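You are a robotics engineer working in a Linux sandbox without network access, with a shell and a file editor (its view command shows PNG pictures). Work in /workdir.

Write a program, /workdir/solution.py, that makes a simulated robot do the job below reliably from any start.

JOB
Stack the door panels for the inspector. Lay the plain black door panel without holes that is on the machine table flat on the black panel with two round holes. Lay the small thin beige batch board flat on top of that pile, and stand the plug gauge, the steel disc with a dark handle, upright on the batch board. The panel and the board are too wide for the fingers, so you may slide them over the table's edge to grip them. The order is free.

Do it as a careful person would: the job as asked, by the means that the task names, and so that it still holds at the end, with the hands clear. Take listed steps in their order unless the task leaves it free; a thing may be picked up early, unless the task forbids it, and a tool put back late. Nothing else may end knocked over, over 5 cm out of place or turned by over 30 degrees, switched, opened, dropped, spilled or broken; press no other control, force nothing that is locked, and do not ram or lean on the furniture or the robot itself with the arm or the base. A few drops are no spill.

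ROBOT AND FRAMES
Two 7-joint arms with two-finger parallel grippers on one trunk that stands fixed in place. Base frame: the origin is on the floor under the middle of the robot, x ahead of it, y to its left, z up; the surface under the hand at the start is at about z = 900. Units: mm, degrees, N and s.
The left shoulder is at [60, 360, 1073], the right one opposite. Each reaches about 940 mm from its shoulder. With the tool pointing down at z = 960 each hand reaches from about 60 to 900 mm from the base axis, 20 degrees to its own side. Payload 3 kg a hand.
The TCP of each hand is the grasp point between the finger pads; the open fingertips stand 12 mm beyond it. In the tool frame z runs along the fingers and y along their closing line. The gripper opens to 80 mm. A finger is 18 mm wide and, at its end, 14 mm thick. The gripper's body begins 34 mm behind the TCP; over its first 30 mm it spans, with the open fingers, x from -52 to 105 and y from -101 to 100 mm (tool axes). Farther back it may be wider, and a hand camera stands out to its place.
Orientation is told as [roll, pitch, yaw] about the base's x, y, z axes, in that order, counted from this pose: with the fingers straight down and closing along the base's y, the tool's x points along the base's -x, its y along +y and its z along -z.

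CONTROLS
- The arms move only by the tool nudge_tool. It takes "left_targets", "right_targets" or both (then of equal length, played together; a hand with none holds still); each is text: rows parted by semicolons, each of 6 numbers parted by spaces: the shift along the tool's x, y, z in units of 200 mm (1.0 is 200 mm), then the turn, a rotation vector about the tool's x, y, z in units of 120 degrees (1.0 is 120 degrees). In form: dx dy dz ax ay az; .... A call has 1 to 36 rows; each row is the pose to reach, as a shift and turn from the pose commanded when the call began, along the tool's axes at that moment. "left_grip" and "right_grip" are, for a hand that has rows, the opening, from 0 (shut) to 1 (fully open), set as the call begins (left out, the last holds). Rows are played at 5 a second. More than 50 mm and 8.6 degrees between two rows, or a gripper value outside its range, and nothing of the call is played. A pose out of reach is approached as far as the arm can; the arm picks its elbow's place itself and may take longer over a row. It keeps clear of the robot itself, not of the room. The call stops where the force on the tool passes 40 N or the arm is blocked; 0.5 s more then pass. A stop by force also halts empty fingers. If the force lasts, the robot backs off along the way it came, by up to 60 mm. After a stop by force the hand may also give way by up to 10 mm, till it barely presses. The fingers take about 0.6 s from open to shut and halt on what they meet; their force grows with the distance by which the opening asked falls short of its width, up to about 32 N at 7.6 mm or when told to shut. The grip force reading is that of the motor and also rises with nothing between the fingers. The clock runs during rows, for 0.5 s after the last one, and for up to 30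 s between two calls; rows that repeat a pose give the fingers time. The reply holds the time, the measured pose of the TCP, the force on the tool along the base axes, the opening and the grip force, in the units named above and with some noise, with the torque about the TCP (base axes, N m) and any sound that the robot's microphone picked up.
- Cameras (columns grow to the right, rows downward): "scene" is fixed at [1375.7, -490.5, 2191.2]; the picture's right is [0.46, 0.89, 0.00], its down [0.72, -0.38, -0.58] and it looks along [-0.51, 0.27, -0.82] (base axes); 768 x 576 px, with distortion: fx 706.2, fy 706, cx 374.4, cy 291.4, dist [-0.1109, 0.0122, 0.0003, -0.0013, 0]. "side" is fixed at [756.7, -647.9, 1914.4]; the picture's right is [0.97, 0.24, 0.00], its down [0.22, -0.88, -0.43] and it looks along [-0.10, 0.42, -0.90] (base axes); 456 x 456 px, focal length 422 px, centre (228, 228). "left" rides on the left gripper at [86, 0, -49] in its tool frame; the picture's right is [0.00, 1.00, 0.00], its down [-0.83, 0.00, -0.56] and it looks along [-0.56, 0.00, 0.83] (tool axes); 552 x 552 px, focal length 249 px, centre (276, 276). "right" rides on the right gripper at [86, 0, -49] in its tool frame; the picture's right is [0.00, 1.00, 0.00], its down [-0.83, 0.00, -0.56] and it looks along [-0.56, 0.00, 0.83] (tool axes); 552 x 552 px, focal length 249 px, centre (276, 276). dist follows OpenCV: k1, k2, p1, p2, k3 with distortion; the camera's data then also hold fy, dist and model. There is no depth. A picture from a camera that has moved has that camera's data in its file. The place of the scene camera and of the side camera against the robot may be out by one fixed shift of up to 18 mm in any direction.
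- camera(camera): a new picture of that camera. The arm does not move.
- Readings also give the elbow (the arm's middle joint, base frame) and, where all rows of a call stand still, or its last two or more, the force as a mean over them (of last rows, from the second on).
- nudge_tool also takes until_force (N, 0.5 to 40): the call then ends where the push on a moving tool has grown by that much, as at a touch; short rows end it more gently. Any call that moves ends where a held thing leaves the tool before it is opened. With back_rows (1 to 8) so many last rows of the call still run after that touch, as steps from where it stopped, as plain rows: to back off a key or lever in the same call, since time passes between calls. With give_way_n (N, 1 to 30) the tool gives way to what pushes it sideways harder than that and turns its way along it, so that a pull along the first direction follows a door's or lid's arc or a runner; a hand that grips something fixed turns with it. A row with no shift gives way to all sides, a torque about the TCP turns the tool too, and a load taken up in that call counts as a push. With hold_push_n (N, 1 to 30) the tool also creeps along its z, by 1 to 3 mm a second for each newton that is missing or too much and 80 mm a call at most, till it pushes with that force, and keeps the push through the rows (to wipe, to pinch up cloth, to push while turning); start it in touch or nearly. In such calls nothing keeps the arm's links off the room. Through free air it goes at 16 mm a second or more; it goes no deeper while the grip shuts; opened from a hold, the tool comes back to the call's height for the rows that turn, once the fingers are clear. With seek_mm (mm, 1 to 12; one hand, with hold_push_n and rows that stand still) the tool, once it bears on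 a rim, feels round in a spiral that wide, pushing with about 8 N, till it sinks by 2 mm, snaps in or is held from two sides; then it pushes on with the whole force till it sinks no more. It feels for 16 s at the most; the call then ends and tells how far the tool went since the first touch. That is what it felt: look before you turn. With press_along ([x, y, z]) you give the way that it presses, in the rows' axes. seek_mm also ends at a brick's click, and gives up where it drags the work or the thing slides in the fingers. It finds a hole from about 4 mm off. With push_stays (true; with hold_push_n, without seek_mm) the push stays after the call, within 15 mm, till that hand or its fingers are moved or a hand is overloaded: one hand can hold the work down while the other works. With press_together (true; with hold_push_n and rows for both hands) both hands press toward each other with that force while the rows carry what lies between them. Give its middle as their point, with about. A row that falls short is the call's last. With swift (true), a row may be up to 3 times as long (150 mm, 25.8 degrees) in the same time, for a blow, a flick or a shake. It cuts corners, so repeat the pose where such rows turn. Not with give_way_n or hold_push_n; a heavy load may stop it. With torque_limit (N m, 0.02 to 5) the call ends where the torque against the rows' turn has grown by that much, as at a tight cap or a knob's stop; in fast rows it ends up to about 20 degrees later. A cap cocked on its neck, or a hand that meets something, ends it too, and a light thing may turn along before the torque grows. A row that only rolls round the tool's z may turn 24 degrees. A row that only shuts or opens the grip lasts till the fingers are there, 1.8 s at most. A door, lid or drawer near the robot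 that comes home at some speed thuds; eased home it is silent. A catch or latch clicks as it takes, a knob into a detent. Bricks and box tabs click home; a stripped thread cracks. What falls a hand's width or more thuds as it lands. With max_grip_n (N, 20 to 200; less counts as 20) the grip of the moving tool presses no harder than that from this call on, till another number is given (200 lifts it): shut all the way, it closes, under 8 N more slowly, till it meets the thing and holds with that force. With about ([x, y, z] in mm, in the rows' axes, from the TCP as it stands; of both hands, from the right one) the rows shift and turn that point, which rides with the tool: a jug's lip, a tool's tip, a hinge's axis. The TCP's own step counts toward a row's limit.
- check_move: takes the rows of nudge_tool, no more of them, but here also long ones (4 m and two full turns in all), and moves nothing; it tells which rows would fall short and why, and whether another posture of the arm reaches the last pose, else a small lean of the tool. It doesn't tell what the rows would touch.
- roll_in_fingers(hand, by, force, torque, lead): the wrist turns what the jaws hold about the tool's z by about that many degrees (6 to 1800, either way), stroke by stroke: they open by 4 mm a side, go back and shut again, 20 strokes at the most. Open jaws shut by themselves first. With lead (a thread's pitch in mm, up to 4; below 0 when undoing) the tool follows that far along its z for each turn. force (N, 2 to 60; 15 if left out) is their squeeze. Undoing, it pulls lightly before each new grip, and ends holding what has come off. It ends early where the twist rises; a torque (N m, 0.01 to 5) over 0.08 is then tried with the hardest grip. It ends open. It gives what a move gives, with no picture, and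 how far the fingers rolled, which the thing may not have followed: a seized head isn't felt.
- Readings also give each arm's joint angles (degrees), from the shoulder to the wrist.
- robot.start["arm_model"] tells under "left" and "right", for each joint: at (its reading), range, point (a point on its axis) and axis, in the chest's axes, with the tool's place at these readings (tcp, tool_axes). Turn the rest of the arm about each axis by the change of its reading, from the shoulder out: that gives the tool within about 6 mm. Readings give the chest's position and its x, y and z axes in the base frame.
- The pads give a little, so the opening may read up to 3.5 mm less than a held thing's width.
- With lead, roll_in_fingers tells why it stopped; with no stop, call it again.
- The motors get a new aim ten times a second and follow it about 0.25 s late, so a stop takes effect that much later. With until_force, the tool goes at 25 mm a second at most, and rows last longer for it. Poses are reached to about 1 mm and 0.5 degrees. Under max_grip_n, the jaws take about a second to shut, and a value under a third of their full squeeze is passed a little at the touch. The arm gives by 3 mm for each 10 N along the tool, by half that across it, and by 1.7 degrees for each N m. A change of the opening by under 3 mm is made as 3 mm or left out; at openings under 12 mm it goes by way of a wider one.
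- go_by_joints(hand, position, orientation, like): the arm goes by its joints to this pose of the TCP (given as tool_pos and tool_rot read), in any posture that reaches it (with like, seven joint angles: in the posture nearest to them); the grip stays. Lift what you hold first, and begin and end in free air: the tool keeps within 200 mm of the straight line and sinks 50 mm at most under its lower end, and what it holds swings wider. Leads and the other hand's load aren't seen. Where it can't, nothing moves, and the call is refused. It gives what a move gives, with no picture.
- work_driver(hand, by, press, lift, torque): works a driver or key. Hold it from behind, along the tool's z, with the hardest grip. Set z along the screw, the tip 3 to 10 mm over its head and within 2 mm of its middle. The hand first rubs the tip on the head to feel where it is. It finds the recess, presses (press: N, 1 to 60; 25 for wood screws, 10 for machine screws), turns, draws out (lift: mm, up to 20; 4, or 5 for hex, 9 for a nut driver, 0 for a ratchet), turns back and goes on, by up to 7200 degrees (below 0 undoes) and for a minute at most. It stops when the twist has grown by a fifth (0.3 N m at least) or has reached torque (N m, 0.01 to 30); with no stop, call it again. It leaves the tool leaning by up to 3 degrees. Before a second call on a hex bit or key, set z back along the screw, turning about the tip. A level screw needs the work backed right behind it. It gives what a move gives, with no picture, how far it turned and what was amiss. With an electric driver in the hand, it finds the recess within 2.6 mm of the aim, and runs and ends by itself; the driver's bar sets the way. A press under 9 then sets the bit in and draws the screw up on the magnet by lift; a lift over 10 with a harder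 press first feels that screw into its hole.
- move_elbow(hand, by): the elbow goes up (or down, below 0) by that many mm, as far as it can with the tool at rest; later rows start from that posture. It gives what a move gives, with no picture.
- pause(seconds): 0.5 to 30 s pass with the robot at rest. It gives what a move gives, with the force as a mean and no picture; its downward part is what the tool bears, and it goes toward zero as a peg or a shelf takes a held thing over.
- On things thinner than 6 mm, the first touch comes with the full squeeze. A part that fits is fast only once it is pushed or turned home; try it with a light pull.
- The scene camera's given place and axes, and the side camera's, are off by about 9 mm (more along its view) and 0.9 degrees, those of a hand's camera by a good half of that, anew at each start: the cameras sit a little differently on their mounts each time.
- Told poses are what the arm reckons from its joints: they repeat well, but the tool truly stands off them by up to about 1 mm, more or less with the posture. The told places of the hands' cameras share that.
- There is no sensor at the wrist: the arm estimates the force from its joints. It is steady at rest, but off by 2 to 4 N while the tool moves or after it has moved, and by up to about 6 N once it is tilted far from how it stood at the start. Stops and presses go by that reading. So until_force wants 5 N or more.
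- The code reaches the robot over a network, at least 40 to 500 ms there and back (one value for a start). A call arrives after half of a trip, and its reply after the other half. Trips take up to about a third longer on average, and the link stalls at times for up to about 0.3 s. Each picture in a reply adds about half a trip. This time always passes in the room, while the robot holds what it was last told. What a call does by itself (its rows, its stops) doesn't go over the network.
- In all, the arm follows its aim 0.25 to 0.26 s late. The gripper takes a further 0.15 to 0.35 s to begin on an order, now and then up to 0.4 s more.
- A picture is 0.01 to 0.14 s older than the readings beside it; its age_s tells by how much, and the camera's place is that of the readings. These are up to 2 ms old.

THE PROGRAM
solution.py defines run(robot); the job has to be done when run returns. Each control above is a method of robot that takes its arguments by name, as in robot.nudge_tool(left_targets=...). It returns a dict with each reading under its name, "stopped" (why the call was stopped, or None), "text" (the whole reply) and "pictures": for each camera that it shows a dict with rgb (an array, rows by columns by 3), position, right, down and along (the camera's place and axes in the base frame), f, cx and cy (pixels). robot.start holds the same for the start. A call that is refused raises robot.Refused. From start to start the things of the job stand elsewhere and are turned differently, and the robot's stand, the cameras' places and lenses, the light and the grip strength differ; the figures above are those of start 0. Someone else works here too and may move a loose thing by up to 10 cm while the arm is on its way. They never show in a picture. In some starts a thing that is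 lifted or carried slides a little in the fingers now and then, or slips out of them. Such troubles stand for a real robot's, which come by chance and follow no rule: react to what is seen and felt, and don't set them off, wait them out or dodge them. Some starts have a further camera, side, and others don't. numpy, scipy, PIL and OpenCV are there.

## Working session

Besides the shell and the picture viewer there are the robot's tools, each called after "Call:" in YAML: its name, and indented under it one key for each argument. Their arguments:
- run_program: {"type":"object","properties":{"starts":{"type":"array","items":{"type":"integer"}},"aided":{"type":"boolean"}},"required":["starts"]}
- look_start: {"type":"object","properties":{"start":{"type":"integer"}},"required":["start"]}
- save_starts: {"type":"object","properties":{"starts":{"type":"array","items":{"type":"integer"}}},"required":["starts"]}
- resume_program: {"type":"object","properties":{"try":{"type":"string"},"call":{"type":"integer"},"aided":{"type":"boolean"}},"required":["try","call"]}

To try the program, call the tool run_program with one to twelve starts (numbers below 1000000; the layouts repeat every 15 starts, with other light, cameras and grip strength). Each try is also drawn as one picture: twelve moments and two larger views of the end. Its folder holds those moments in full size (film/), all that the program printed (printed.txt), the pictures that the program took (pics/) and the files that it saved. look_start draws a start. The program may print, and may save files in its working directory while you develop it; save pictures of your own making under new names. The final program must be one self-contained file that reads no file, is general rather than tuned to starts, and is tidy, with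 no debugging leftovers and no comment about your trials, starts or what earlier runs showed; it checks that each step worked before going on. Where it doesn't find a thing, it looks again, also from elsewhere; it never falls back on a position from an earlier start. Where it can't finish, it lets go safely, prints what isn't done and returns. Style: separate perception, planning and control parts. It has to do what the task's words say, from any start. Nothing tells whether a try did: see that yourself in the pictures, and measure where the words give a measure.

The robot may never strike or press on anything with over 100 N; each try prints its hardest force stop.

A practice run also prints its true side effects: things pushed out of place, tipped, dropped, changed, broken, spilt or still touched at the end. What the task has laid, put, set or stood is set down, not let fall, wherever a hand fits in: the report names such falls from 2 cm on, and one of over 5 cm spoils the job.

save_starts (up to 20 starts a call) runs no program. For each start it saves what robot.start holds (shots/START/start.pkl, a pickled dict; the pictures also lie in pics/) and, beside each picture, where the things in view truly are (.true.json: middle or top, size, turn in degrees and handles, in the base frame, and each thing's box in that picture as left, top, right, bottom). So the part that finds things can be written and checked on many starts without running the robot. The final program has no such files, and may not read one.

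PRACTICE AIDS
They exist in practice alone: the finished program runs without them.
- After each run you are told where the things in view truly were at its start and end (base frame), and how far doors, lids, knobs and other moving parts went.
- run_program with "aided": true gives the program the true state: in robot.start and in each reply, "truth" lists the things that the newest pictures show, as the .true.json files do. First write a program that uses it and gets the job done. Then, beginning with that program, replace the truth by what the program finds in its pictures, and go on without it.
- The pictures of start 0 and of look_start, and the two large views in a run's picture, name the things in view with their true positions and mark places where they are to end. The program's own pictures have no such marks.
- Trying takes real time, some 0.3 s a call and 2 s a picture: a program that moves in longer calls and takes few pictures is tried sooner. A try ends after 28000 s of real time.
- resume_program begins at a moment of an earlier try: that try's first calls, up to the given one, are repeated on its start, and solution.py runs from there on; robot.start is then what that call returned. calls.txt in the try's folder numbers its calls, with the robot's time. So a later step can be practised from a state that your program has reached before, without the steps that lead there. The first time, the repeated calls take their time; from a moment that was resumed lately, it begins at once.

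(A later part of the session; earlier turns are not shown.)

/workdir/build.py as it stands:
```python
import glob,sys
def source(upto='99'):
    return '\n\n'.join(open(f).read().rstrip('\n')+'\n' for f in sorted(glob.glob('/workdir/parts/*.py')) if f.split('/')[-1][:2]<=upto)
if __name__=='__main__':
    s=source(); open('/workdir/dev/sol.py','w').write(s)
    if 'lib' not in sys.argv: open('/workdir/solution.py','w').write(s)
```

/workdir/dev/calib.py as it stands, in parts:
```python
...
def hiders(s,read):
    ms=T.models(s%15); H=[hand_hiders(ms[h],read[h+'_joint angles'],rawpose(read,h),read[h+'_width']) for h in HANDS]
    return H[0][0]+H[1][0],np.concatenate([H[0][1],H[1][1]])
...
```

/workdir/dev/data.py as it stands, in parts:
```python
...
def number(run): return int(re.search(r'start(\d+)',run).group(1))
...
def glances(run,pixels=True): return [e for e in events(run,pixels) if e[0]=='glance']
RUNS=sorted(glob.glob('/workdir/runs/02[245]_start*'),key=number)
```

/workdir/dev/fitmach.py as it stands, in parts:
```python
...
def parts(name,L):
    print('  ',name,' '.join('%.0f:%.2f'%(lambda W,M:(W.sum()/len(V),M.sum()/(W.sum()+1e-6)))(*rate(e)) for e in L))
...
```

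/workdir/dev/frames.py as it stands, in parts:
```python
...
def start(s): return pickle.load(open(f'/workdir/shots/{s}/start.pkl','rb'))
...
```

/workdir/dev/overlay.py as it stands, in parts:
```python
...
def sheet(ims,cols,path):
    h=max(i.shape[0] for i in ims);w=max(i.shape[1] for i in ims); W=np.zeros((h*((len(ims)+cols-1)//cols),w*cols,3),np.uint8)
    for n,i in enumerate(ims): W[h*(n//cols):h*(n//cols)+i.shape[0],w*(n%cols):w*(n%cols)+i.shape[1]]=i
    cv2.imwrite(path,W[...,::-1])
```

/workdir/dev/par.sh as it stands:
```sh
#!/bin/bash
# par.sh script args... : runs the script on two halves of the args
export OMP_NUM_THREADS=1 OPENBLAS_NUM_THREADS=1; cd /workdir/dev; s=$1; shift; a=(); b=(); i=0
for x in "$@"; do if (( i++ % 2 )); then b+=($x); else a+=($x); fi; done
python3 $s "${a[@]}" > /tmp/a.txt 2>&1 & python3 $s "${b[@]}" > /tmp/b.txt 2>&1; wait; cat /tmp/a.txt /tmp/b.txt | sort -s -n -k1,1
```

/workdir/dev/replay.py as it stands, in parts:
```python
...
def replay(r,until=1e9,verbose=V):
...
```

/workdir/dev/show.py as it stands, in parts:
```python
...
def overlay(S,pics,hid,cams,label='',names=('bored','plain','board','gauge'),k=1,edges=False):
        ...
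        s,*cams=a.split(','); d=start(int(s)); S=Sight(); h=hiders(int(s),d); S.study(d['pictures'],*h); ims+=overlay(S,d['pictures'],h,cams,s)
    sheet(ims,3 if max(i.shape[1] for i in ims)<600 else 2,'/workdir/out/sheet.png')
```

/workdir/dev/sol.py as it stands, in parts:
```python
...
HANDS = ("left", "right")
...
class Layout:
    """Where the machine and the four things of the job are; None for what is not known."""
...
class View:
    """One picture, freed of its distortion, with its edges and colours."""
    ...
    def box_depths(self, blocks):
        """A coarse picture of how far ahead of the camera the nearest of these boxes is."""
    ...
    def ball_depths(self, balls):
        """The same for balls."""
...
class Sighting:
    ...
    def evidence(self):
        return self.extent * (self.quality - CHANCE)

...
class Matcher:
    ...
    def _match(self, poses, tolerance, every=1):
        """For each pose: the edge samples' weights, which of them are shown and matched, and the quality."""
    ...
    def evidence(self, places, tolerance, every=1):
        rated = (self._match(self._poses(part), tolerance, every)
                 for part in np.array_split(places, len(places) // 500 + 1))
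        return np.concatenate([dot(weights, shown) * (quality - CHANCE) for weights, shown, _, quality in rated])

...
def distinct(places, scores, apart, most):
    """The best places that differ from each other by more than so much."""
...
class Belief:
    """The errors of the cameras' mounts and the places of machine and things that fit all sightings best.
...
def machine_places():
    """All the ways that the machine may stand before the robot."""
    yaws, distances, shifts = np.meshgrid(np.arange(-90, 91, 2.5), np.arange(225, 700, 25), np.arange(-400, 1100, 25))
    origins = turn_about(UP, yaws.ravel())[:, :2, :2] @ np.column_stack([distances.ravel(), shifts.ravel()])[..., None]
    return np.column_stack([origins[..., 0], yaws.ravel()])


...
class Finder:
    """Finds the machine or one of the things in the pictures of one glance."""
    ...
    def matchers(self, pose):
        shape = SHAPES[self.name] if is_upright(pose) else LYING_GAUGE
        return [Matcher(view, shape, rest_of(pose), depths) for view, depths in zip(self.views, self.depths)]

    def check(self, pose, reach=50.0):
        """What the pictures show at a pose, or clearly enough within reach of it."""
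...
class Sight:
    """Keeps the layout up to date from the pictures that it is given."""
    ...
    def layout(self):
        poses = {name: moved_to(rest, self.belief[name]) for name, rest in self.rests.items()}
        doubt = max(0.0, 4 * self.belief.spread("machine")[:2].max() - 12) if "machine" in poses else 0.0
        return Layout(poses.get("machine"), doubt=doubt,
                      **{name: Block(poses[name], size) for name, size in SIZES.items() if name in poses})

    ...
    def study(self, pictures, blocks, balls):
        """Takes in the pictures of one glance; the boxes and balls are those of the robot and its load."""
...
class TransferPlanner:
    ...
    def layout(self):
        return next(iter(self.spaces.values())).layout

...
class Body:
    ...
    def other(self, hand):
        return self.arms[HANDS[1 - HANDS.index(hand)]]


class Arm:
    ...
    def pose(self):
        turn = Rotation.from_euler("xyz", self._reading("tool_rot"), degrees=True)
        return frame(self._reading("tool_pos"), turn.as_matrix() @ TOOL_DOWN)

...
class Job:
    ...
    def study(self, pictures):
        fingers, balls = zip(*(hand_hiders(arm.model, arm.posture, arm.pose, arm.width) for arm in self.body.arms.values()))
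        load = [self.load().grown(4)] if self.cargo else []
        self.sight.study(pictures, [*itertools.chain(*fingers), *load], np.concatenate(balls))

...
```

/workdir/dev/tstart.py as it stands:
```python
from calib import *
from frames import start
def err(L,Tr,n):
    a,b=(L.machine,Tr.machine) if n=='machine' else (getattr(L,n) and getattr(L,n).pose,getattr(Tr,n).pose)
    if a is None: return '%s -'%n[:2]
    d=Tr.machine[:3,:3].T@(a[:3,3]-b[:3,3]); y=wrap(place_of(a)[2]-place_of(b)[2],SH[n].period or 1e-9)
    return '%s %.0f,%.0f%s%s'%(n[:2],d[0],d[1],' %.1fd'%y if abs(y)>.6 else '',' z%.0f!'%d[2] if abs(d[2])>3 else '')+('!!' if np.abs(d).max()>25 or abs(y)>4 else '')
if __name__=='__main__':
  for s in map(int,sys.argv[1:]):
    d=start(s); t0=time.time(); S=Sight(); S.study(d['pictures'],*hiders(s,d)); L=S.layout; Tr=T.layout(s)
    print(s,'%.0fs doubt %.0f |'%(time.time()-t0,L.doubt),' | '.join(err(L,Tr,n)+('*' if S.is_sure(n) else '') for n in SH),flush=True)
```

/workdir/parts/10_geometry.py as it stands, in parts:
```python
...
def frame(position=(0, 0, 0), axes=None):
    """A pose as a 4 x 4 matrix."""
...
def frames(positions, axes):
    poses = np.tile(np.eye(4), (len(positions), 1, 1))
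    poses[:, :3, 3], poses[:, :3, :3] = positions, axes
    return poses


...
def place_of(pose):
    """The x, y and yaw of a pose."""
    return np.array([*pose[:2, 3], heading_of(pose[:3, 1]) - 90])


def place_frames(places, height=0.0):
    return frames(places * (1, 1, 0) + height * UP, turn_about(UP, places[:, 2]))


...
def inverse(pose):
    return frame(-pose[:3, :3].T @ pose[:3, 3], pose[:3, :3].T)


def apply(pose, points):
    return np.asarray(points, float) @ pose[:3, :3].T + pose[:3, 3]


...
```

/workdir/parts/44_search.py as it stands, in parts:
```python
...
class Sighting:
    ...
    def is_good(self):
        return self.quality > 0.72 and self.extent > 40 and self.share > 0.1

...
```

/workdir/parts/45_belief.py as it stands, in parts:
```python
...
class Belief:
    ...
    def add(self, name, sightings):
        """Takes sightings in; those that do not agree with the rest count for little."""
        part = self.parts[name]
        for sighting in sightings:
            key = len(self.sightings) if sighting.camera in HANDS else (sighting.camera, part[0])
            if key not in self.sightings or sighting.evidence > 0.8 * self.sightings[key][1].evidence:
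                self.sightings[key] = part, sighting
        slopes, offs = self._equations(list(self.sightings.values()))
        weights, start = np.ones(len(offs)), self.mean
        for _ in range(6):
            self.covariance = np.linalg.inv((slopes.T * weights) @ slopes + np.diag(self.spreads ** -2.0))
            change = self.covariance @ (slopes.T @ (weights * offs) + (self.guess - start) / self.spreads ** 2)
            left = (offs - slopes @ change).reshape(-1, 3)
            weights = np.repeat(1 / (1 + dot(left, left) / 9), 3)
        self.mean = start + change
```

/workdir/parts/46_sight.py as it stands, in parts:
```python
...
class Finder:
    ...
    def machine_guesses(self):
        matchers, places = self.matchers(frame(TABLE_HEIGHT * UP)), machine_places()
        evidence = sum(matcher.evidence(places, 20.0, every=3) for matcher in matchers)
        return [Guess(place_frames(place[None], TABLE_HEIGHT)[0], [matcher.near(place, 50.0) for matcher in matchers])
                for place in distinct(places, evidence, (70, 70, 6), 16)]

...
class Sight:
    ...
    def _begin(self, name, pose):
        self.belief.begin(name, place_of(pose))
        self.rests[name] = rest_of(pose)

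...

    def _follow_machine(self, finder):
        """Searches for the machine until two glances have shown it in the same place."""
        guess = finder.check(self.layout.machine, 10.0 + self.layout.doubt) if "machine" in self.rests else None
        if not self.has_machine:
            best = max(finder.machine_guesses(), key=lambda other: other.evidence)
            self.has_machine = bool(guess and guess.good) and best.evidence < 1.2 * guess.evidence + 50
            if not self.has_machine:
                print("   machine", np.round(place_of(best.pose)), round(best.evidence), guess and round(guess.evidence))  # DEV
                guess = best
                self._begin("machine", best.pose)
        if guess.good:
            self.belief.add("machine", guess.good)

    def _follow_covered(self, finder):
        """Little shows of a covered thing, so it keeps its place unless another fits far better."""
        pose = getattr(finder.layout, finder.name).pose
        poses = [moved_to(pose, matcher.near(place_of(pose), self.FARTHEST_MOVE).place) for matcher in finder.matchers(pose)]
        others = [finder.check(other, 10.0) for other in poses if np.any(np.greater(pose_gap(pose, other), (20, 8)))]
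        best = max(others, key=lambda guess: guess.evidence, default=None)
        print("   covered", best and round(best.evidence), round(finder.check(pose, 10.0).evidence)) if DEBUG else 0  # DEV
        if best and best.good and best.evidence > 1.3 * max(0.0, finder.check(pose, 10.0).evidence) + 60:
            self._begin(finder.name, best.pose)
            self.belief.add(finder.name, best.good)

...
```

```bash
cd /workdir/dev && cat > mq.py <<'EOF'
from calib import *
for a in sys.argv[1:]:
    r=[r for r in RUNS if number(r)==int(a)][0]; s=int(a); G=glances(r)[:2]; out=[]
    for _,call,pics,read,true in G:
        V=[View(c,p,np.zeros(6)) for c,p in pics.items()]; h=hiders(s,read); D=[np.minimum(v.box_depths(h[0]),v.ball_depths(h[1])) for v in V]
        g=Finder('machine',T.layout(s),V,D).check(T.layout(s).machine,40)
        out.append(' '.join('%s %.2f/%.0f/%.2f'%(x.camera[:2],x.quality,x.extent,x.share) for x in g.sightings))
    print(s,' || '.join(out))
EOF
./par.sh mq.py 0 1 2 3 5 6 7 8 9 10 11 12 13 14 34
```

```text
0 sc 0.99/2533/0.66 ri 1.34/570/0.00 le 1.40/342/0.00 si 1.24/943/0.00 || sc 0.99/2544/0.66 si 1.24/984/0.00
1 sc 0.72/1803/0.00 ri 1.22/726/0.00 le 1.28/501/0.00 si 0.82/1183/0.00 || sc 0.59/1878/0.00 si 0.79/1212/0.00
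2 sc 0.56/2040/0.00 ri 1.42/585/0.11 le 1.37/430/0.00 si 1.13/1039/0.36 || sc 0.55/2256/0.00 si 1.10/1097/0.38
3 sc 0.87/1946/0.00 ri 1.31/475/0.00 le 1.15/130/0.00 si 0.81/1660/0.00 || sc 0.83/2061/0.00 si 0.70/1836/0.76
5 sc 0.77/2468/0.85 ri 1.37/543/0.00 le 1.40/363/0.00 si 0.91/1299/0.00 || sc 0.77/2459/0.85 si 0.95/1254/0.00
6 sc 0.60/2360/0.00 ri 1.23/616/0.00 le 1.21/827/0.00 si 1.05/1490/0.00 || sc 0.59/2362/0.00 si 1.07/1490/0.00
7 sc 0.90/2129/0.00 ri 1.16/676/0.00 le 1.43/60/0.00 si 0.97/1116/0.00 || sc 0.91/2199/0.00 si 0.99/1129/0.00
8 sc 0.59/2687/0.00 ri 1.11/462/0.00 le 1.43/42/0.00 si 0.75/1022/0.00 || sc 0.58/2705/0.00 si 0.76/1042/0.00
9 sc 0.85/1823/0.00 ri 1.41/544/0.00 le 1.16/643/0.00 si 1.19/491/0.00 || sc 0.85/1823/0.00 si 1.21/545/0.00
10 sc 0.75/3142/0.73 ri 0.97/595/0.11 le 1.32/489/0.00 si 0.85/1266/0.53 || sc 0.75/3260/0.75 si 0.90/1451/0.61
11 sc 0.81/2719/0.56 ri 1.15/944/0.18 le 1.28/678/0.00 si 0.84/1484/0.00 || sc 0.77/2966/0.62 si 0.84/1495/0.00
12 sc 1.16/2169/0.00 ri 1.01/579/0.10 le 1.34/494/0.00 si 1.26/621/0.00 || sc 1.15/2249/0.00 si 1.24/1139/0.00
13 sc 0.71/2349/0.00 ri 1.23/703/0.13 le 1.34/551/0.00 si 1.27/1044/0.00 || sc 0.71/2336/0.00 si 1.32/1151/0.00
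14 sc 0.71/1660/0.00 ri 1.12/705/0.13 le 1.41/472/0.00 si 1.21/1122/0.00 || sc 0.64/1797/0.00 si 1.22/1122/0.00
34 sc 0.68/2075/0.00 ri 1.37/680/0.00 le 1.38/368/0.00 si 1.10/698/0.00 || sc 0.70/2069/0.00 si 1.42/343/0.00
```

```bash
cd /workdir && python3 - <<'EOF'
p='/workdir/parts/44_search.py'; s=open(p).read()
s=s.replace("return self.quality > 0.72 and self.extent > 40 and self.share > 0.1","return self.quality > 0.72 and self.extent > 40 and self.share > 0.1")
open(p,'w').write(s)
p='/workdir/parts/46_sight.py'; s=open(p).read()
a=s.index('    def _follow_machine(self'); b=s.index('    def _follow_covered(self')
s=s[:a]+'''    def _follow_machine(self, finder):
        """Searches for the machine until two glances have shown it in the same place."""
        guess = finder.check(self.layout.machine, 10.0 + self.layout.doubt) if "machine" in self.rests else None
        if not self.has_machine:
            best = max(finder.machine_guesses(), key=lambda other: other.evidence)
            self.has_machine = guess is not None and best.evidence < 1.2 * max(guess.evidence, 0.0) + 150
            if not self.has_machine:
                print("   machine", np.round(place_of(best.pose)), round(best.evidence), guess and round(guess.evidence))  # DEV
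                guess = best
                self._begin("machine", best.pose)
        # a fixed camera shows so much of the machine that some of it is always hidden or off
        self.belief.add("machine", [one for one in guess.sightings
                                    if one.extent > 40 and one.quality > (0.72 if one.camera in HANDS else 0.45)])

'''+s[b:]
open(p,'w').write(s)
p='/workdir/parts/45_belief.py'; s=open(p).read()
s=s.replace('''        part = self.parts[name]
        for sighting in sightings:''','''        if not sightings:
            return
        part = self.parts[name]
        for sighting in sightings:''')
open(p,'w').write(s)
EOF
python3 build.py lib; cd dev; cat > mshow.py <<'EOF'
from replay import *
from show import overlay
from overlay import sheet
ims=[]
for a in sys.argv[1:]:
    r=[r for r in RUNS if number(r)==int(a)][0]; S,pics,hid=replay(r,5); ims+=overlay(S,pics,hid,['scene'],a,names=('machine',))
sheet(ims,2,'/workdir/out/sheet.png')
EOF
OMP_NUM_THREADS=1 python3 mshow.py 8 2 6 1
```

```text
   machine [ 650. -117.  -48.] 1089 None
8 call 0 ['right', 'left'] 6.9s gau* -13,1,0 0.0d
8 call 15 [] 3.5s gau* -12,4,0 0.0d
   machine [106. 601.  45.] 1813 None
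   machine [375. 475.   0.] 2779 None
6 call 0 ['right', 'left'] 7.1s bor* 5,-3,0 -0.1d | boa* 4,-6,0 0.5d
6 call 16 [] 2.3s pla* 4,5,0 0.1d | bor* 5,-3,0 -0.2d | boa* 4,-7,0 0.5d
   machine [ 548. -124.  -45.] 2036 None
```

View /workdir/out/sheet.png

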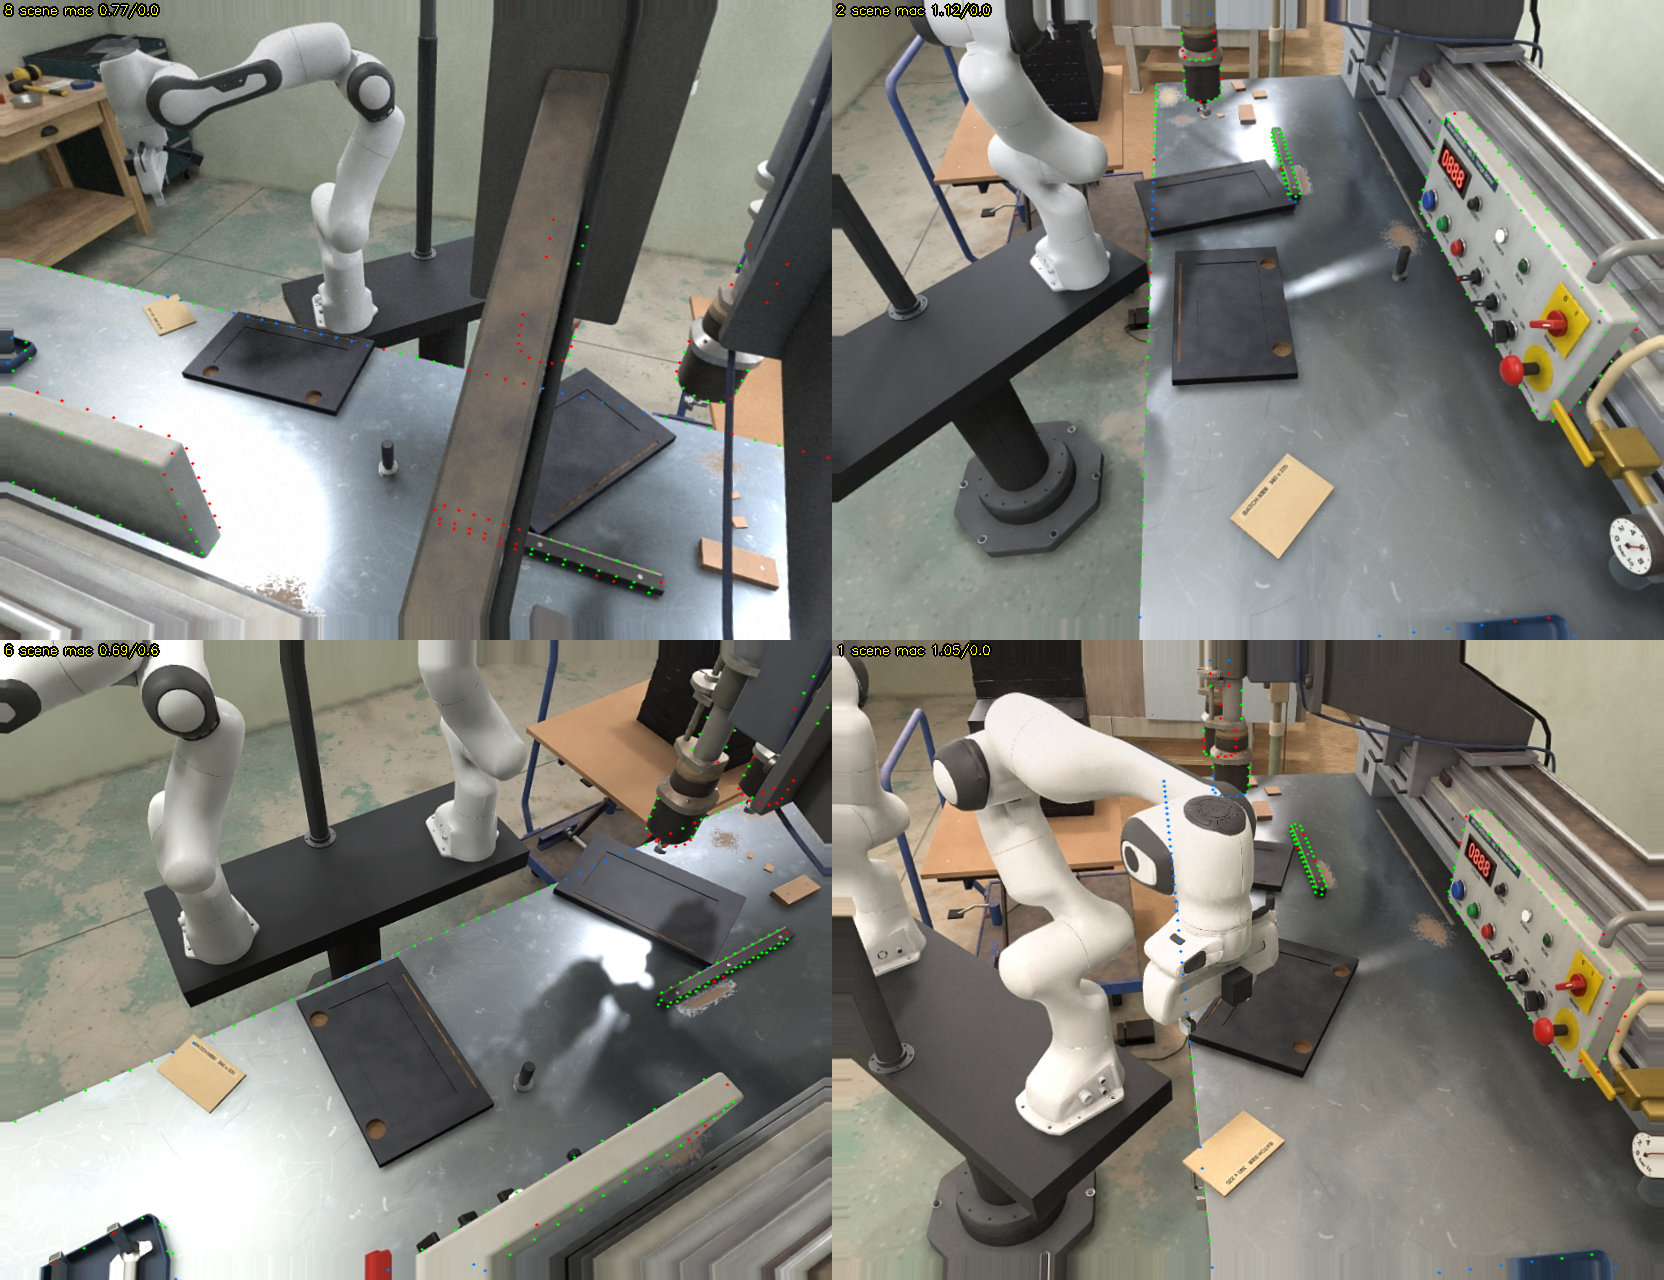

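```bash
cd /workdir/dev && sed -i "s/d=start(s); t0=time.time(); S=Sight();/d=start(s); t0=time.time(); S=Sight(); s%2 and os.environ.get('NOSIDE') and d['pictures'].pop('side',0);/" tstart.py && NOSIDE=1 ./par.sh tstart.py $(seq 0 34) | grep -v '  machine' | sed 's/ | /|/g' | cut -c1-130
```

```text
Traceback (most recent call last):
  File "/workdir/dev/tstart.py", line 11, in <module>
    print(s,'%.0fs doubt %.0f |'%(time.time()-t0,L.doubt),'|'.join(err(L,Tr,n)+('*' if S.is_sure(n) else '') for n in SH),flush=Tr
                                                          ~~~~~~~~~~^^^^^^^^^^^^^^^^^^^^^^^^^^^^^^^^^^^^^^^^^^^^^^^^^^^^^^^
  File "/workdir/dev/tstart.py", line 11, in <genexpr>
    print(s,'%.0fs doubt %.0f |'%(time.time()-t0,L.doubt),'|'.join(err(L,Tr,n)+('*' if S.is_sure(n) else '') for n in SH),flush=Tr
                                                                                         ~~~~~~~~~^^^
  File "/workdir/dev/sol.py", line 1093, in is_sure
    if name not in self.rests or self.layout.is_covered(name):
                                 ~~~~~~~~~~~~~~~~~~~~~~^^^^^^
  File "/workdir/dev/sol.py", line 468, in is_covered
    and upper.top > thing.top + 5 for upper in self.above(name))
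                                               ~~~~~~~~~~^^^^^^
  File "/workdir/dev/sol.py", line 462, in above
    return list(self.without(*list(SIZES)[:list(SIZES).index(name) + 1]).things().values())
                                           ~~~~~~~~~~~~~~~~~^^^^^^
ValueError: 'machine' is not in list
Traceback (most recent call last):
  File "/workdir/dev/tstart.py", line 11, in <module>
    print(s,'%.0fs doubt %.0f |'%(time.time()-t0,L.doubt),'|'.join(err(L,Tr,n)+('*' if S.is_sure(n) else '') for n in SH),flush=Tr
                                                          ~~~~~~~~~~^^^^^^^^^^^^^^^^^^^^^^^^^^^^^^^^^^^^^^^^^^^^^^^^^^^^^^^
  File "/workdir/dev/tstart.py", line 11, in <genexpr>
    print(s,'%.0fs doubt %.0f |'%(time.time()-t0,L.doubt),'|'.join(err(L,Tr,n)+('*' if S.is_sure(n) else '') for n in SH),flush=Tr
                                                                                         ~~~~~~~~~^^^
  File "/workdir/dev/sol.py", line 1093, in is_sure
    if name not in self.rests or self.layout.is_covered(name):
                                 ~~~~~~~~~~~~~~~~~~~~~~^^^^^^
  File "/workdir/dev/sol.py", line 468, in is_covered
    and upper.top > thing.top + 5 for upper in self.above(name))
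                                               ~~~~~~~~~~^^^^^^
  File "/workdir/dev/sol.py", line 462, in above
    return list(self.without(*list(SIZES)[:list(SIZES).index(name) + 1]).things().values())
                                           ~~~~~~~~~~~~~~~~~^^^^^^
ValueError: 'machine' is not in list
```

```bash
cd /workdir/dev && sed -i "s/if S.is_sure(n) else/if n!='machine' and S.is_sure(n) else/" tstart.py && NOSIDE=1 ./par.sh tstart.py $(seq 0 34) | grep -v '  machine' | sed 's/ | /|/g' | cut -c1-130
```

```text
0 8s doubt 3|ma 2,3|bo 2,2*|pl 2,2*|bo 3,2*|ga 2,1
1 7s doubt 7|ma -3,-0|bo -8,-3*|pl -3,-2 -1.7d|bo -5,8|ga -6,-3*
2 9s doubt 7|ma -1,-9|bo 2,3 0.8d*|pl 3,8|bo -2,-3|ga 2,-5
3 7s doubt 9|ma -2,-3|bo -0,-1*|pl -|bo -2,-2|ga 2,1*
4 8s doubt 6|ma -6,-3 0.6d|bo -2,2*|pl -6,5|bo 0,1|ga -3,4
5 7s doubt 4|ma -3,-13|bo 2,-6*|pl 2,-6*|bo 3,-7*|ga 3,-5
6 7s doubt 2|ma 5,1|bo 5,-3*|pl 3,3*|bo 4,-6*|ga 4,2
7 6s doubt 11|ma -7,-1|bo -4,-1*|pl -6,6|bo -3,-0|ga -4,1
8 7s doubt 7|ma -13,-3|bo -12,2|pl -14,-6 0.9d|bo -12,2|ga -13,1*
9 6s doubt 2|ma -0,-4|bo -2,0*|pl -3,-1|bo -1,-0*|ga -2,0
10 8s doubt 5|ma 1,1|bo -0,3*|pl -4,7|bo 0,1*|ga 2,4*
11 7s doubt 3|ma -5,-2|bo -7,-4*|pl 22,-3|bo -8,-6*|ga -8,-0*
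12 8s doubt 4|ma 6,4|bo 5,5|pl 7,4|bo 5,3 -0.7d*|ga -
13 6s doubt 2|ma 5,-4|bo 3,-3*|pl 0,-2*|bo 2,-3 -0.7d*|ga 222,-216!!
14 9s doubt 2|ma -7,-6|bo -1,-1 0.7d*|pl -5,-4*|bo -0,-2*|ga -4,-2*
15 6s doubt 5|ma -5,-6|bo -4,-2*|pl -6,-2|bo -1,0|ga -3,-3*
16 8s doubt 2|ma 0,-2|bo 5,2 0.6d*|pl 1,-1*|bo 7,4 0.8d|ga 3,2*
17 6s doubt 4|ma 1,3|bo 1,-3|pl 5,-12 0.8d*|bo -4,-0*|ga -1,-7
18 9s doubt 4|ma 3,-1|bo 3,2*|pl 5,2*|bo 1,-0|ga 4,1*
19 7s doubt 6|ma -2,1|bo 2,3*|pl -0,1*|bo 4,3|ga -1,4
20 9s doubt 3|ma 0,-5|bo 1,1*|pl 2,3*|bo 0,-0*|ga 2,1
21 7s doubt 4|ma -6,3|bo -0,1*|pl 0,1|bo 2,7*|ga -3,1
22 8s doubt 8|ma -16,-11 1.1d|bo -7,4*|pl -15,5 0.9d|bo -4,4|ga -8,8
23 6s doubt 5|ma -10,-5|bo 2,-2*|pl -4,1 1.0d*|bo 2,-3|ga -3,-1*
24 8s doubt 3|ma 1,-5|bo -3,-4*|pl 6,-4 -0.8d*|bo -3,-2 -0.8d*|ga -4,-8
25 6s doubt 10|ma -3,-91!!|bo -1,3*|pl 7,-7 -1.0d|bo -4,2*|ga 11,6*
26 8s doubt 2|ma -3,2|bo -2,-0 0.7d*|pl -8,-41 -0.8d!!|bo -4,-1*|ga -3,1*
27 6s doubt 5|ma -1,3|bo 0,4|pl -2,4|bo 1,3*|ga -15,22
28 9s doubt 2|ma 2,7|bo 2,4*|pl 3,5*|bo 1,3*|ga 3,5
29 7s doubt 3|ma -0,4|bo -0,3*|pl 7,-12*|bo 1,3*|ga -0,-2*
30 7s doubt 5|ma 1,2|bo 3,2*|pl -|bo 4,3|ga 3,3
31 6s doubt 2|ma 1,-8|bo 4,-5 0.7d*|pl 1,-1*|bo 6,-10|ga 2,-3*
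32 9s doubt 3|ma 7,-1|bo 3,-2*|pl 6,-1|bo -2,-1*|ga 4,-6
33 6s doubt 2|ma -0,3|bo -1,0*|pl 2,2*|bo -2,-2|ga 1,-1*
34 8s doubt 4|ma -8,-7|bo -8,-1*|pl -6,-3*|bo -8,-2 -0.8d|ga -10,-3
```

```bash
cd /workdir/dev && cat > m2.py <<'EOF'
from show import *
ims=[]
for a in sys.argv[1:]:
    d=start(int(a)); d['pictures'].pop('side',0); S=Sight(); h=hiders(int(a),d)
    V=[View(c,p,np.zeros(6)) for c,p in d['pictures'].items()]; D=[np.minimum(v.box_depths(h[0]),v.ball_depths(h[1])) for v in V]
    G=sorted(Finder('machine',Layout(),V,D).machine_guesses(),key=lambda g:-g.evidence); M=T.layout(int(a)).machine
    def f(g):
        p=[x for x in g.sightings if x.camera=='scene'][0].place; return apply(inverse(M),[*p[:2],900])[:2]
    print(a,' '.join('%.0f@%.0f,%.0f'%(g.evidence,*f(g)) for g in G[:4]))
    if len(sys.argv)<4:
        S.study(d['pictures'],*h); ims+=overlay(S,d['pictures'],h,['scene'],a,names=('machine',))
if ims: sheet(ims,2,'/workdir/out/sheet.png')
EOF
./par.sh m2.py $(seq 0 34) | cut -c1-80;  OMP_NUM_THREADS=1 python3 m2.py 25 >/dev/null
```

```text
0 2132@2,18 1912@3,-51 1584@4,-137 1320@3,-228
1 1363@-16,-22 1206@-29,-81 911@-43,-72 885@-17,-185
2 1230@15,-17 898@13,-126 604@-53,-517 564@13,-264
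3 1317@-2,11 1124@-5,51 1093@-2,-15 754@-4,182
4 1177@21,23 1061@21,46 712@17,-127 618@3,-177
5 1465@-32,-3 1433@-33,-5 673@-43,-229 621@48,18
6 1933@-37,5 1476@-37,-56 1449@1,33 1155@-45,-221
7 1392@-2,1 1224@-1,9 967@6,-61 895@-5,241
8 690@-15,7 341@-40,-34 323@-34,-167 113@-521,256
9 1469@4,-12 1181@5,-113 941@-1,-244 781@-1,-244
10 1371@6,14 1251@11,-74 1195@10,-132 1131@8,-175
11 2186@-28,7 2176@-28,6 1873@-36,-1 1472@-36,-1
12 2168@5,-1 2090@5,-1 1793@6,48 1048@5,-154
13 1348@-8,5 1026@-11,-102 801@-24,-198 716@-26,-350
14 1124@-8,-6 837@-15,-180 669@-11,-90 577@-14,37
15 2660@-11,-10 2645@-11,-10 2098@-4,-6 2049@-10,-102
16 2423@-4,-3 1871@-3,-54 1335@-1,-161 213@-32,-13
17 1915@16,-10 1777@17,-10 1591@18,-1 1373@15,-161
18 2319@9,14 2128@9,26 1721@7,-83 1623@8,156
19 2036@-0,-12 1464@-2,39 1427@-1,-56 548@34,-58
20 2076@-9,28 2042@-6,5 1653@-9,93 1607@-6,-150
21 2575@4,5 2418@6,-14 2200@8,66 1865@3,-176
22 1191@14,-0 1137@11,25 1057@14,40 1043@15,-56
23 1490@19,-2 1490@19,-2 1209@18,-127 1134@17,-202
24 1472@-13,-13 1465@-13,-14 1188@-12,-123 795@-165,-579
25 998@-38,-67 930@-39,49 901@-36,-309 893@-32,-530
26 1422@-23,16 944@-22,-34 652@-29,-154 472@22,-7
27 1525@14,-7 1391@14,-7 374@283,-29 369@288,-135
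28 1905@-14,28 1607@-16,-69 1548@-18,89 1299@-17,171
29 1976@-29,10 1637@-29,-70 1394@-29,10 1246@-24,-182
30 1876@-2,13 1473@-1,-120 1211@-0,-201 957@1,-322
31 1871@16,-8 1065@19,-127 898@17,-252 605@-4,-75
32 1671@11,10 816@8,-137 679@6,-299 663@5,-298
33 1056@7,-1 945@7,-6 813@6,-80 628@8,187
34 1242@4,23 1176@10,-9 896@6,142 843@1,-138
```

View /workdir/out/sheet.png

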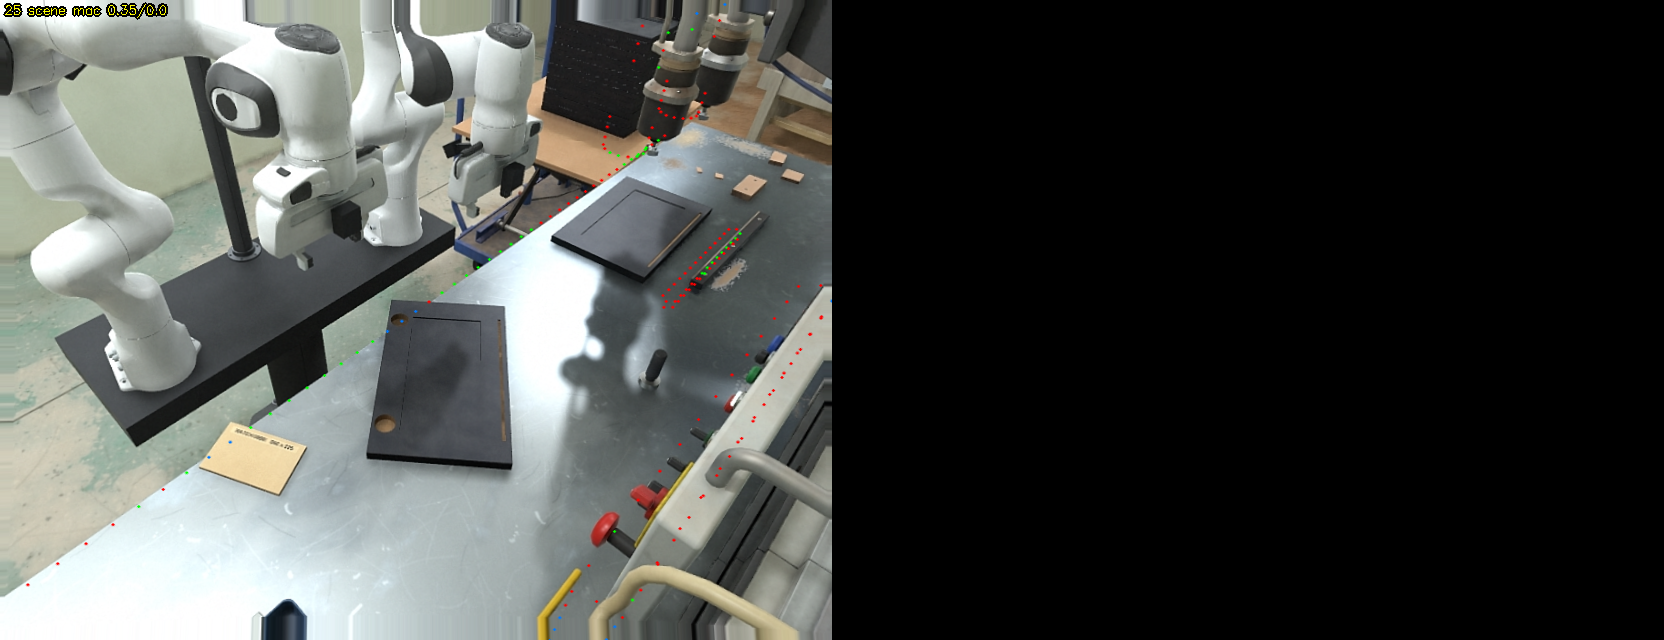

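```bash
cd /workdir/dev && cat > m3.py <<'EOF'
from show import *
SP=np.array([20,30,1.5,*Belief.FIXED_MOUNT])
def best_mount(m,place,random,n=int(os.environ.get('N',400)),gens=int(os.environ.get('G',10))):
    mean,cov=np.zeros(9),np.diag(SP**2)
    for tol in np.geomspace(20,2,gens):
        tr=random.multivariate_normal(mean,cov,n)
        poses=np.float32(np.linalg.inv(m.view.pose@frames(tr[:,3:6],Rotation.from_rotvec(tr[:,6:],degrees=True).as_matrix()))@place_frames(place+tr[:,:3])@m.rest)
        w,sh,_,q=m._match(poses,tol,2); sc=dot(w,sh)*(q-CHANCE)-8*((tr/SP)**2).sum(1)
        el=tr[np.argsort(-sc)[:n//12]]; cov=.7*np.cov(el.T)+.3*cov+.5*np.outer(el.mean(0)-mean,el.mean(0)-mean); mean=el.mean(0)
    return mean,sc.max()
for a in sys.argv[1:]:
    d=start(int(a)); d['pictures'].pop('side',0); h=hiders(int(a),d); t0=time.time()
    V=[View(c,p,np.zeros(6)) for c,p in d['pictures'].items()]; D=[np.minimum(v.box_depths(h[0]),v.ball_depths(h[1])) for v in V]; M=T.layout(int(a)).machine
    ms=Finder('machine',Layout(),V,D).matchers(frame(900*UP)); places=machine_places(); ev=sum(m.evidence(places,20.,3) for m in ms); R=[]; rnd=np.random.default_rng(0); t1=time.time()
    for p in distinct(places,ev,(45,45,6),10):
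        e,sc=best_mount(ms[0],p,rnd); R.append((sc,apply(inverse(M),[*(p+e[:3])[:2],900])[:2]))
    R.sort(key=lambda r:-r[0]); far=[r for r in R if abs(r[1][1])>40 or abs(r[1][0])>50]
    print(a,'%.0f+%.0fs'%(t1-t0,time.time()-t1),'best %.0f@%.0f,%.0f'%(R[0][0],*R[0][1]),'wrong %.0f@%.0f,%.0f'%(far[0][0],*far[0][1]),'|')
EOF
./par.sh m3.py $(seq 0 34) | paste - - | cut -c1-130
```

```text
0 2+0s best 1521@-10,6 wrong 1445@-3,-57 |	1 2+0s best 1080@-9,-0 wrong 818@-74,-17 |
2 2+0s best 1352@9,-11 wrong 760@9,-167 |	3 2+0s best 1448@5,7 wrong 1046@-4,75 |
4 2+0s best 1474@-1,7 wrong 904@-12,-157 |	5 1+0s best 1283@-14,6 wrong 853@-72,-60 |
6 2+0s best 1895@-53,-4 wrong 1895@-53,-4 |	7 2+0s best 1254@-23,-42 wrong 1254@-23,-42 |
8 2+0s best 1099@3,21 wrong -119@-9,43 |	9 2+0s best 1476@7,-16 wrong 1106@11,-49 |
10 2+0s best 1643@-1,23 wrong 1325@7,-154 |	11 2+0s best 2368@-41,-6 wrong 1174@6,-81 |
12 1+0s best 1503@6,9 wrong 1219@-2,-42 |	13 2+0s best 1502@2,7 wrong 1034@4,-103 |
14 2+0s best 526@-96,-276 wrong 526@-96,-276 |	15 1+0s best 2299@5,-7 wrong 1950@-22,-54 |
16 2+0s best 1993@-3,-3 wrong 140@-74,26 |	17 1+0s best 1484@11,-8 wrong 1233@3,-90 |
18 2+0s best 1584@41,32 wrong 1239@-29,-62 |	19 1+0s best 1601@15,-1 wrong 289@-141,-324 |
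20 2+0s best 1695@4,-34 wrong 1519@-2,-49 |	21 2+0s best 1739@-4,11 wrong 1491@41,67 |
22 2+0s best 1381@-1,-14 wrong 956@10,101 |	23 2+0s best 1576@15,8 wrong 1069@4,-79 |
24 2+0s best 1353@11,-0 wrong 1053@8,-54 |	25 2+0s best 1424@21,12 wrong 943@-57,-39 |
26 2+0s best 1409@-6,11 wrong -57@260,-437 |	27 2+0s best 257@304,-62 wrong 257@304,-62 |
28 2+0s best 1664@7,7 wrong 1371@-18,-54 |	29 2+0s best 1995@-11,3 wrong 1733@12,41 |
30 2+0s best 1563@-8,8 wrong 1020@-18,-104 |	31 2+0s best 1600@-5,-11 wrong 1412@-18,-40 |
32 2+0s best 1261@5,-10 wrong 784@-3,-137 |	33 2+0s best 431@-2,10 wrong -148@-235,-221 |
34 2+0s best 1491@4,-7 wrong 1296@-14,-58 |	
```

```bash
cd /workdir/dev && N=1200 G=16 ./par.sh m3.py $(seq 0 34) | sed 's/best//; s/wrong/w/' | paste - - - | cut -c1-150
```

```text
0 2+2s  1626@-15,-6 w 1346@-2,-87 |	1 2+1s  1109@-15,-2 w 977@-51,-9 |	2 2+2s  1410@7,-10 w 806@13,-145 |
3 2+2s  1480@6,5 w 1064@-0,77 |	4 2+2s  1522@4,4 w 953@-10,-161 |	5 2+2s  1416@-17,2 w 1239@-68,-47 |
6 2+2s  1975@-28,-1 w 1942@-57,-21 |	7 2+1s  1301@0,23 w 1015@3,104 |	8 2+2s  1132@11,30 w -164@-3,52 |
9 1+1s  1520@7,-11 w 1201@10,-47 |	10 2+2s  1688@4,23 w 1434@1,-73 |	11 2+2s  2430@-13,22 w 825@49,44 |
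12 2+1s  1555@4,1 w 1129@-10,-71 |	13 2+2s  1603@2,8 w 1124@-2,-100 |	14 2+2s  606@-100,-283 w 606@-100,-283 |
15 2+2s  2356@-16,-23 w 2248@-17,-42 |	16 2+2s  2041@-2,-2 w 199@-99,-181 |	17 2+2s  1536@23,-4 w 1299@4,-93 |
18 2+2s  1653@13,28 w 1350@32,56 |	19 2+2s  1669@4,-0 w 307@-147,-324 |	20 2+2s  1711@4,-30 w 1589@-3,-50 |
21 2+2s  1808@1,25 w 1356@3,-138 |	22 2+2s  1418@3,-12 w 1128@-1,46 |	23 2+2s  1638@11,9 w 1166@-7,-83 |
24 2+2s  1433@13,7 w 1338@-3,-53 |	25 2+2s  970@-38,-24 w 969@-65,-28 |	26 2+2s  1443@-7,9 w -42@257,-434 |
27 2+2s  298@327,-40 w 298@327,-40 |	28 2+2s  1712@1,7 w 1597@-13,-44 |	29 2+2s  2043@-8,10 w 1452@-36,-78 |
30 2+2s  1593@-6,2 w 105@-131,-363 |	31 2+2s  1657@-2,-10 w 1472@-16,-51 |	32 2+2s  1304@9,-11 w 856@-0,-139 |
33 2+2s  460@-5,7 w 227@-6,-60 |	34 2+2s  1560@-0,-23 w 1124@-8,-110 |	
```

```bash
cd /workdir/dev && sed -i 's/^for a in sys.argv\[1:\]:/if os.environ.get("NB"): SHAPES["machine"]=replace(SHAPES["machine"],spots={})\nfor a in sys.argv[1:]:/; s/distinct(places,ev,(45,45,6),10)/distinct(places,ev,(45,45,4),int(os.environ.get("K",10)))/' m3.py && NB=1 K=16 N=800 G=14 ./par.sh m3.py $(seq 0 34) | sed 's/best//; s/wrong/w/' | paste - - - | cut -c1-150
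```

```text
0 2+1s  1838@1,-1 w 885@0,-235 |	1 2+1s  1100@-12,-1 w 958@-53,-9 |	2 2+1s  1387@11,-10 w 795@5,-169 |
3 2+1s  1459@1,5 w 1062@-1,80 |	4 2+1s  1511@0,3 w 891@4,-120 |	5 2+1s  1898@-9,-5 w 1818@-52,-42 |
6 2+1s  2077@-23,4 w 2015@-52,-17 |	7 2+1s  1290@0,24 w -154@-633,-144 |	8 2+1s  1125@5,27 w -189@-633,-85 |
9 2+1s  1509@7,-11 w 999@0,-91 |	10 2+1s  2214@4,5 w 128@-70,-78 |	11 2+2s  2409@-42,-2 w 2263@-53,-25 |
12 2+1s  1549@2,-0 w 1155@-13,-73 |	13 2+2s  1596@-1,7 w 1097@-9,-95 |	14 2+1s  569@-24,539 w 569@-24,539 |
15 2+1s  2335@-0,-11 w 2227@-19,-43 |	16 2+1s  2047@-1,-7 w 218@5,112 |	17 2+1s  1531@6,-9 w 1282@6,-89 |
18 2+2s  1645@-5,13 w 1355@33,59 |	19 2+1s  1651@2,2 w 290@-162,-320 |	20 1+1s  1723@2,-29 w 1651@-46,-47 |
21 2+1s  1779@3,18 w 1526@12,67 |	22 2+1s  1416@3,-14 w 1128@-3,43 |	23 2+1s  1637@10,8 w 1156@-5,-84 |
24 2+2s  1419@13,7 w 1316@1,-53 |	25 2+1s  965@-59,-30 w 965@-59,-30 |	26 2+1s  1447@-5,8 w 309@-27,205 |
27 2+1s  1107@-14,11 w 367@321,-31 |	28 2+1s  1702@2,13 w 1572@-12,-44 |	29 2+1s  2022@-10,12 w 865@35,554 |
30 2+1s  1586@-3,10 w 1112@-11,-103 |	31 2+1s  1665@4,-5 w 1323@-29,-60 |	32 2+1s  1289@7,-9 w 844@-0,-137 |
33 2+1s  449@-4,6 w 194@-11,-66 |	34 2+1s  1551@3,-21 w 1152@-9,-112 |	
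```

```bash
cd /workdir/dev && cat > m4.py <<'EOF'
from show import *
ims=[]
for a in sys.argv[1:]:
    d=start(int(a)); S=Sight(); h=hiders(int(a),d); S._begin('machine',T.layout(int(a)).machine); ims+=overlay(S,d['pictures'],h,['scene'],a,names=('machine',),edges=True)
sheet(ims,2,'/workdir/out/sheet.png')
EOF
OMP_NUM_THREADS=1 python3 m4.py 14 33 25 27
```

```text
(no output)
```

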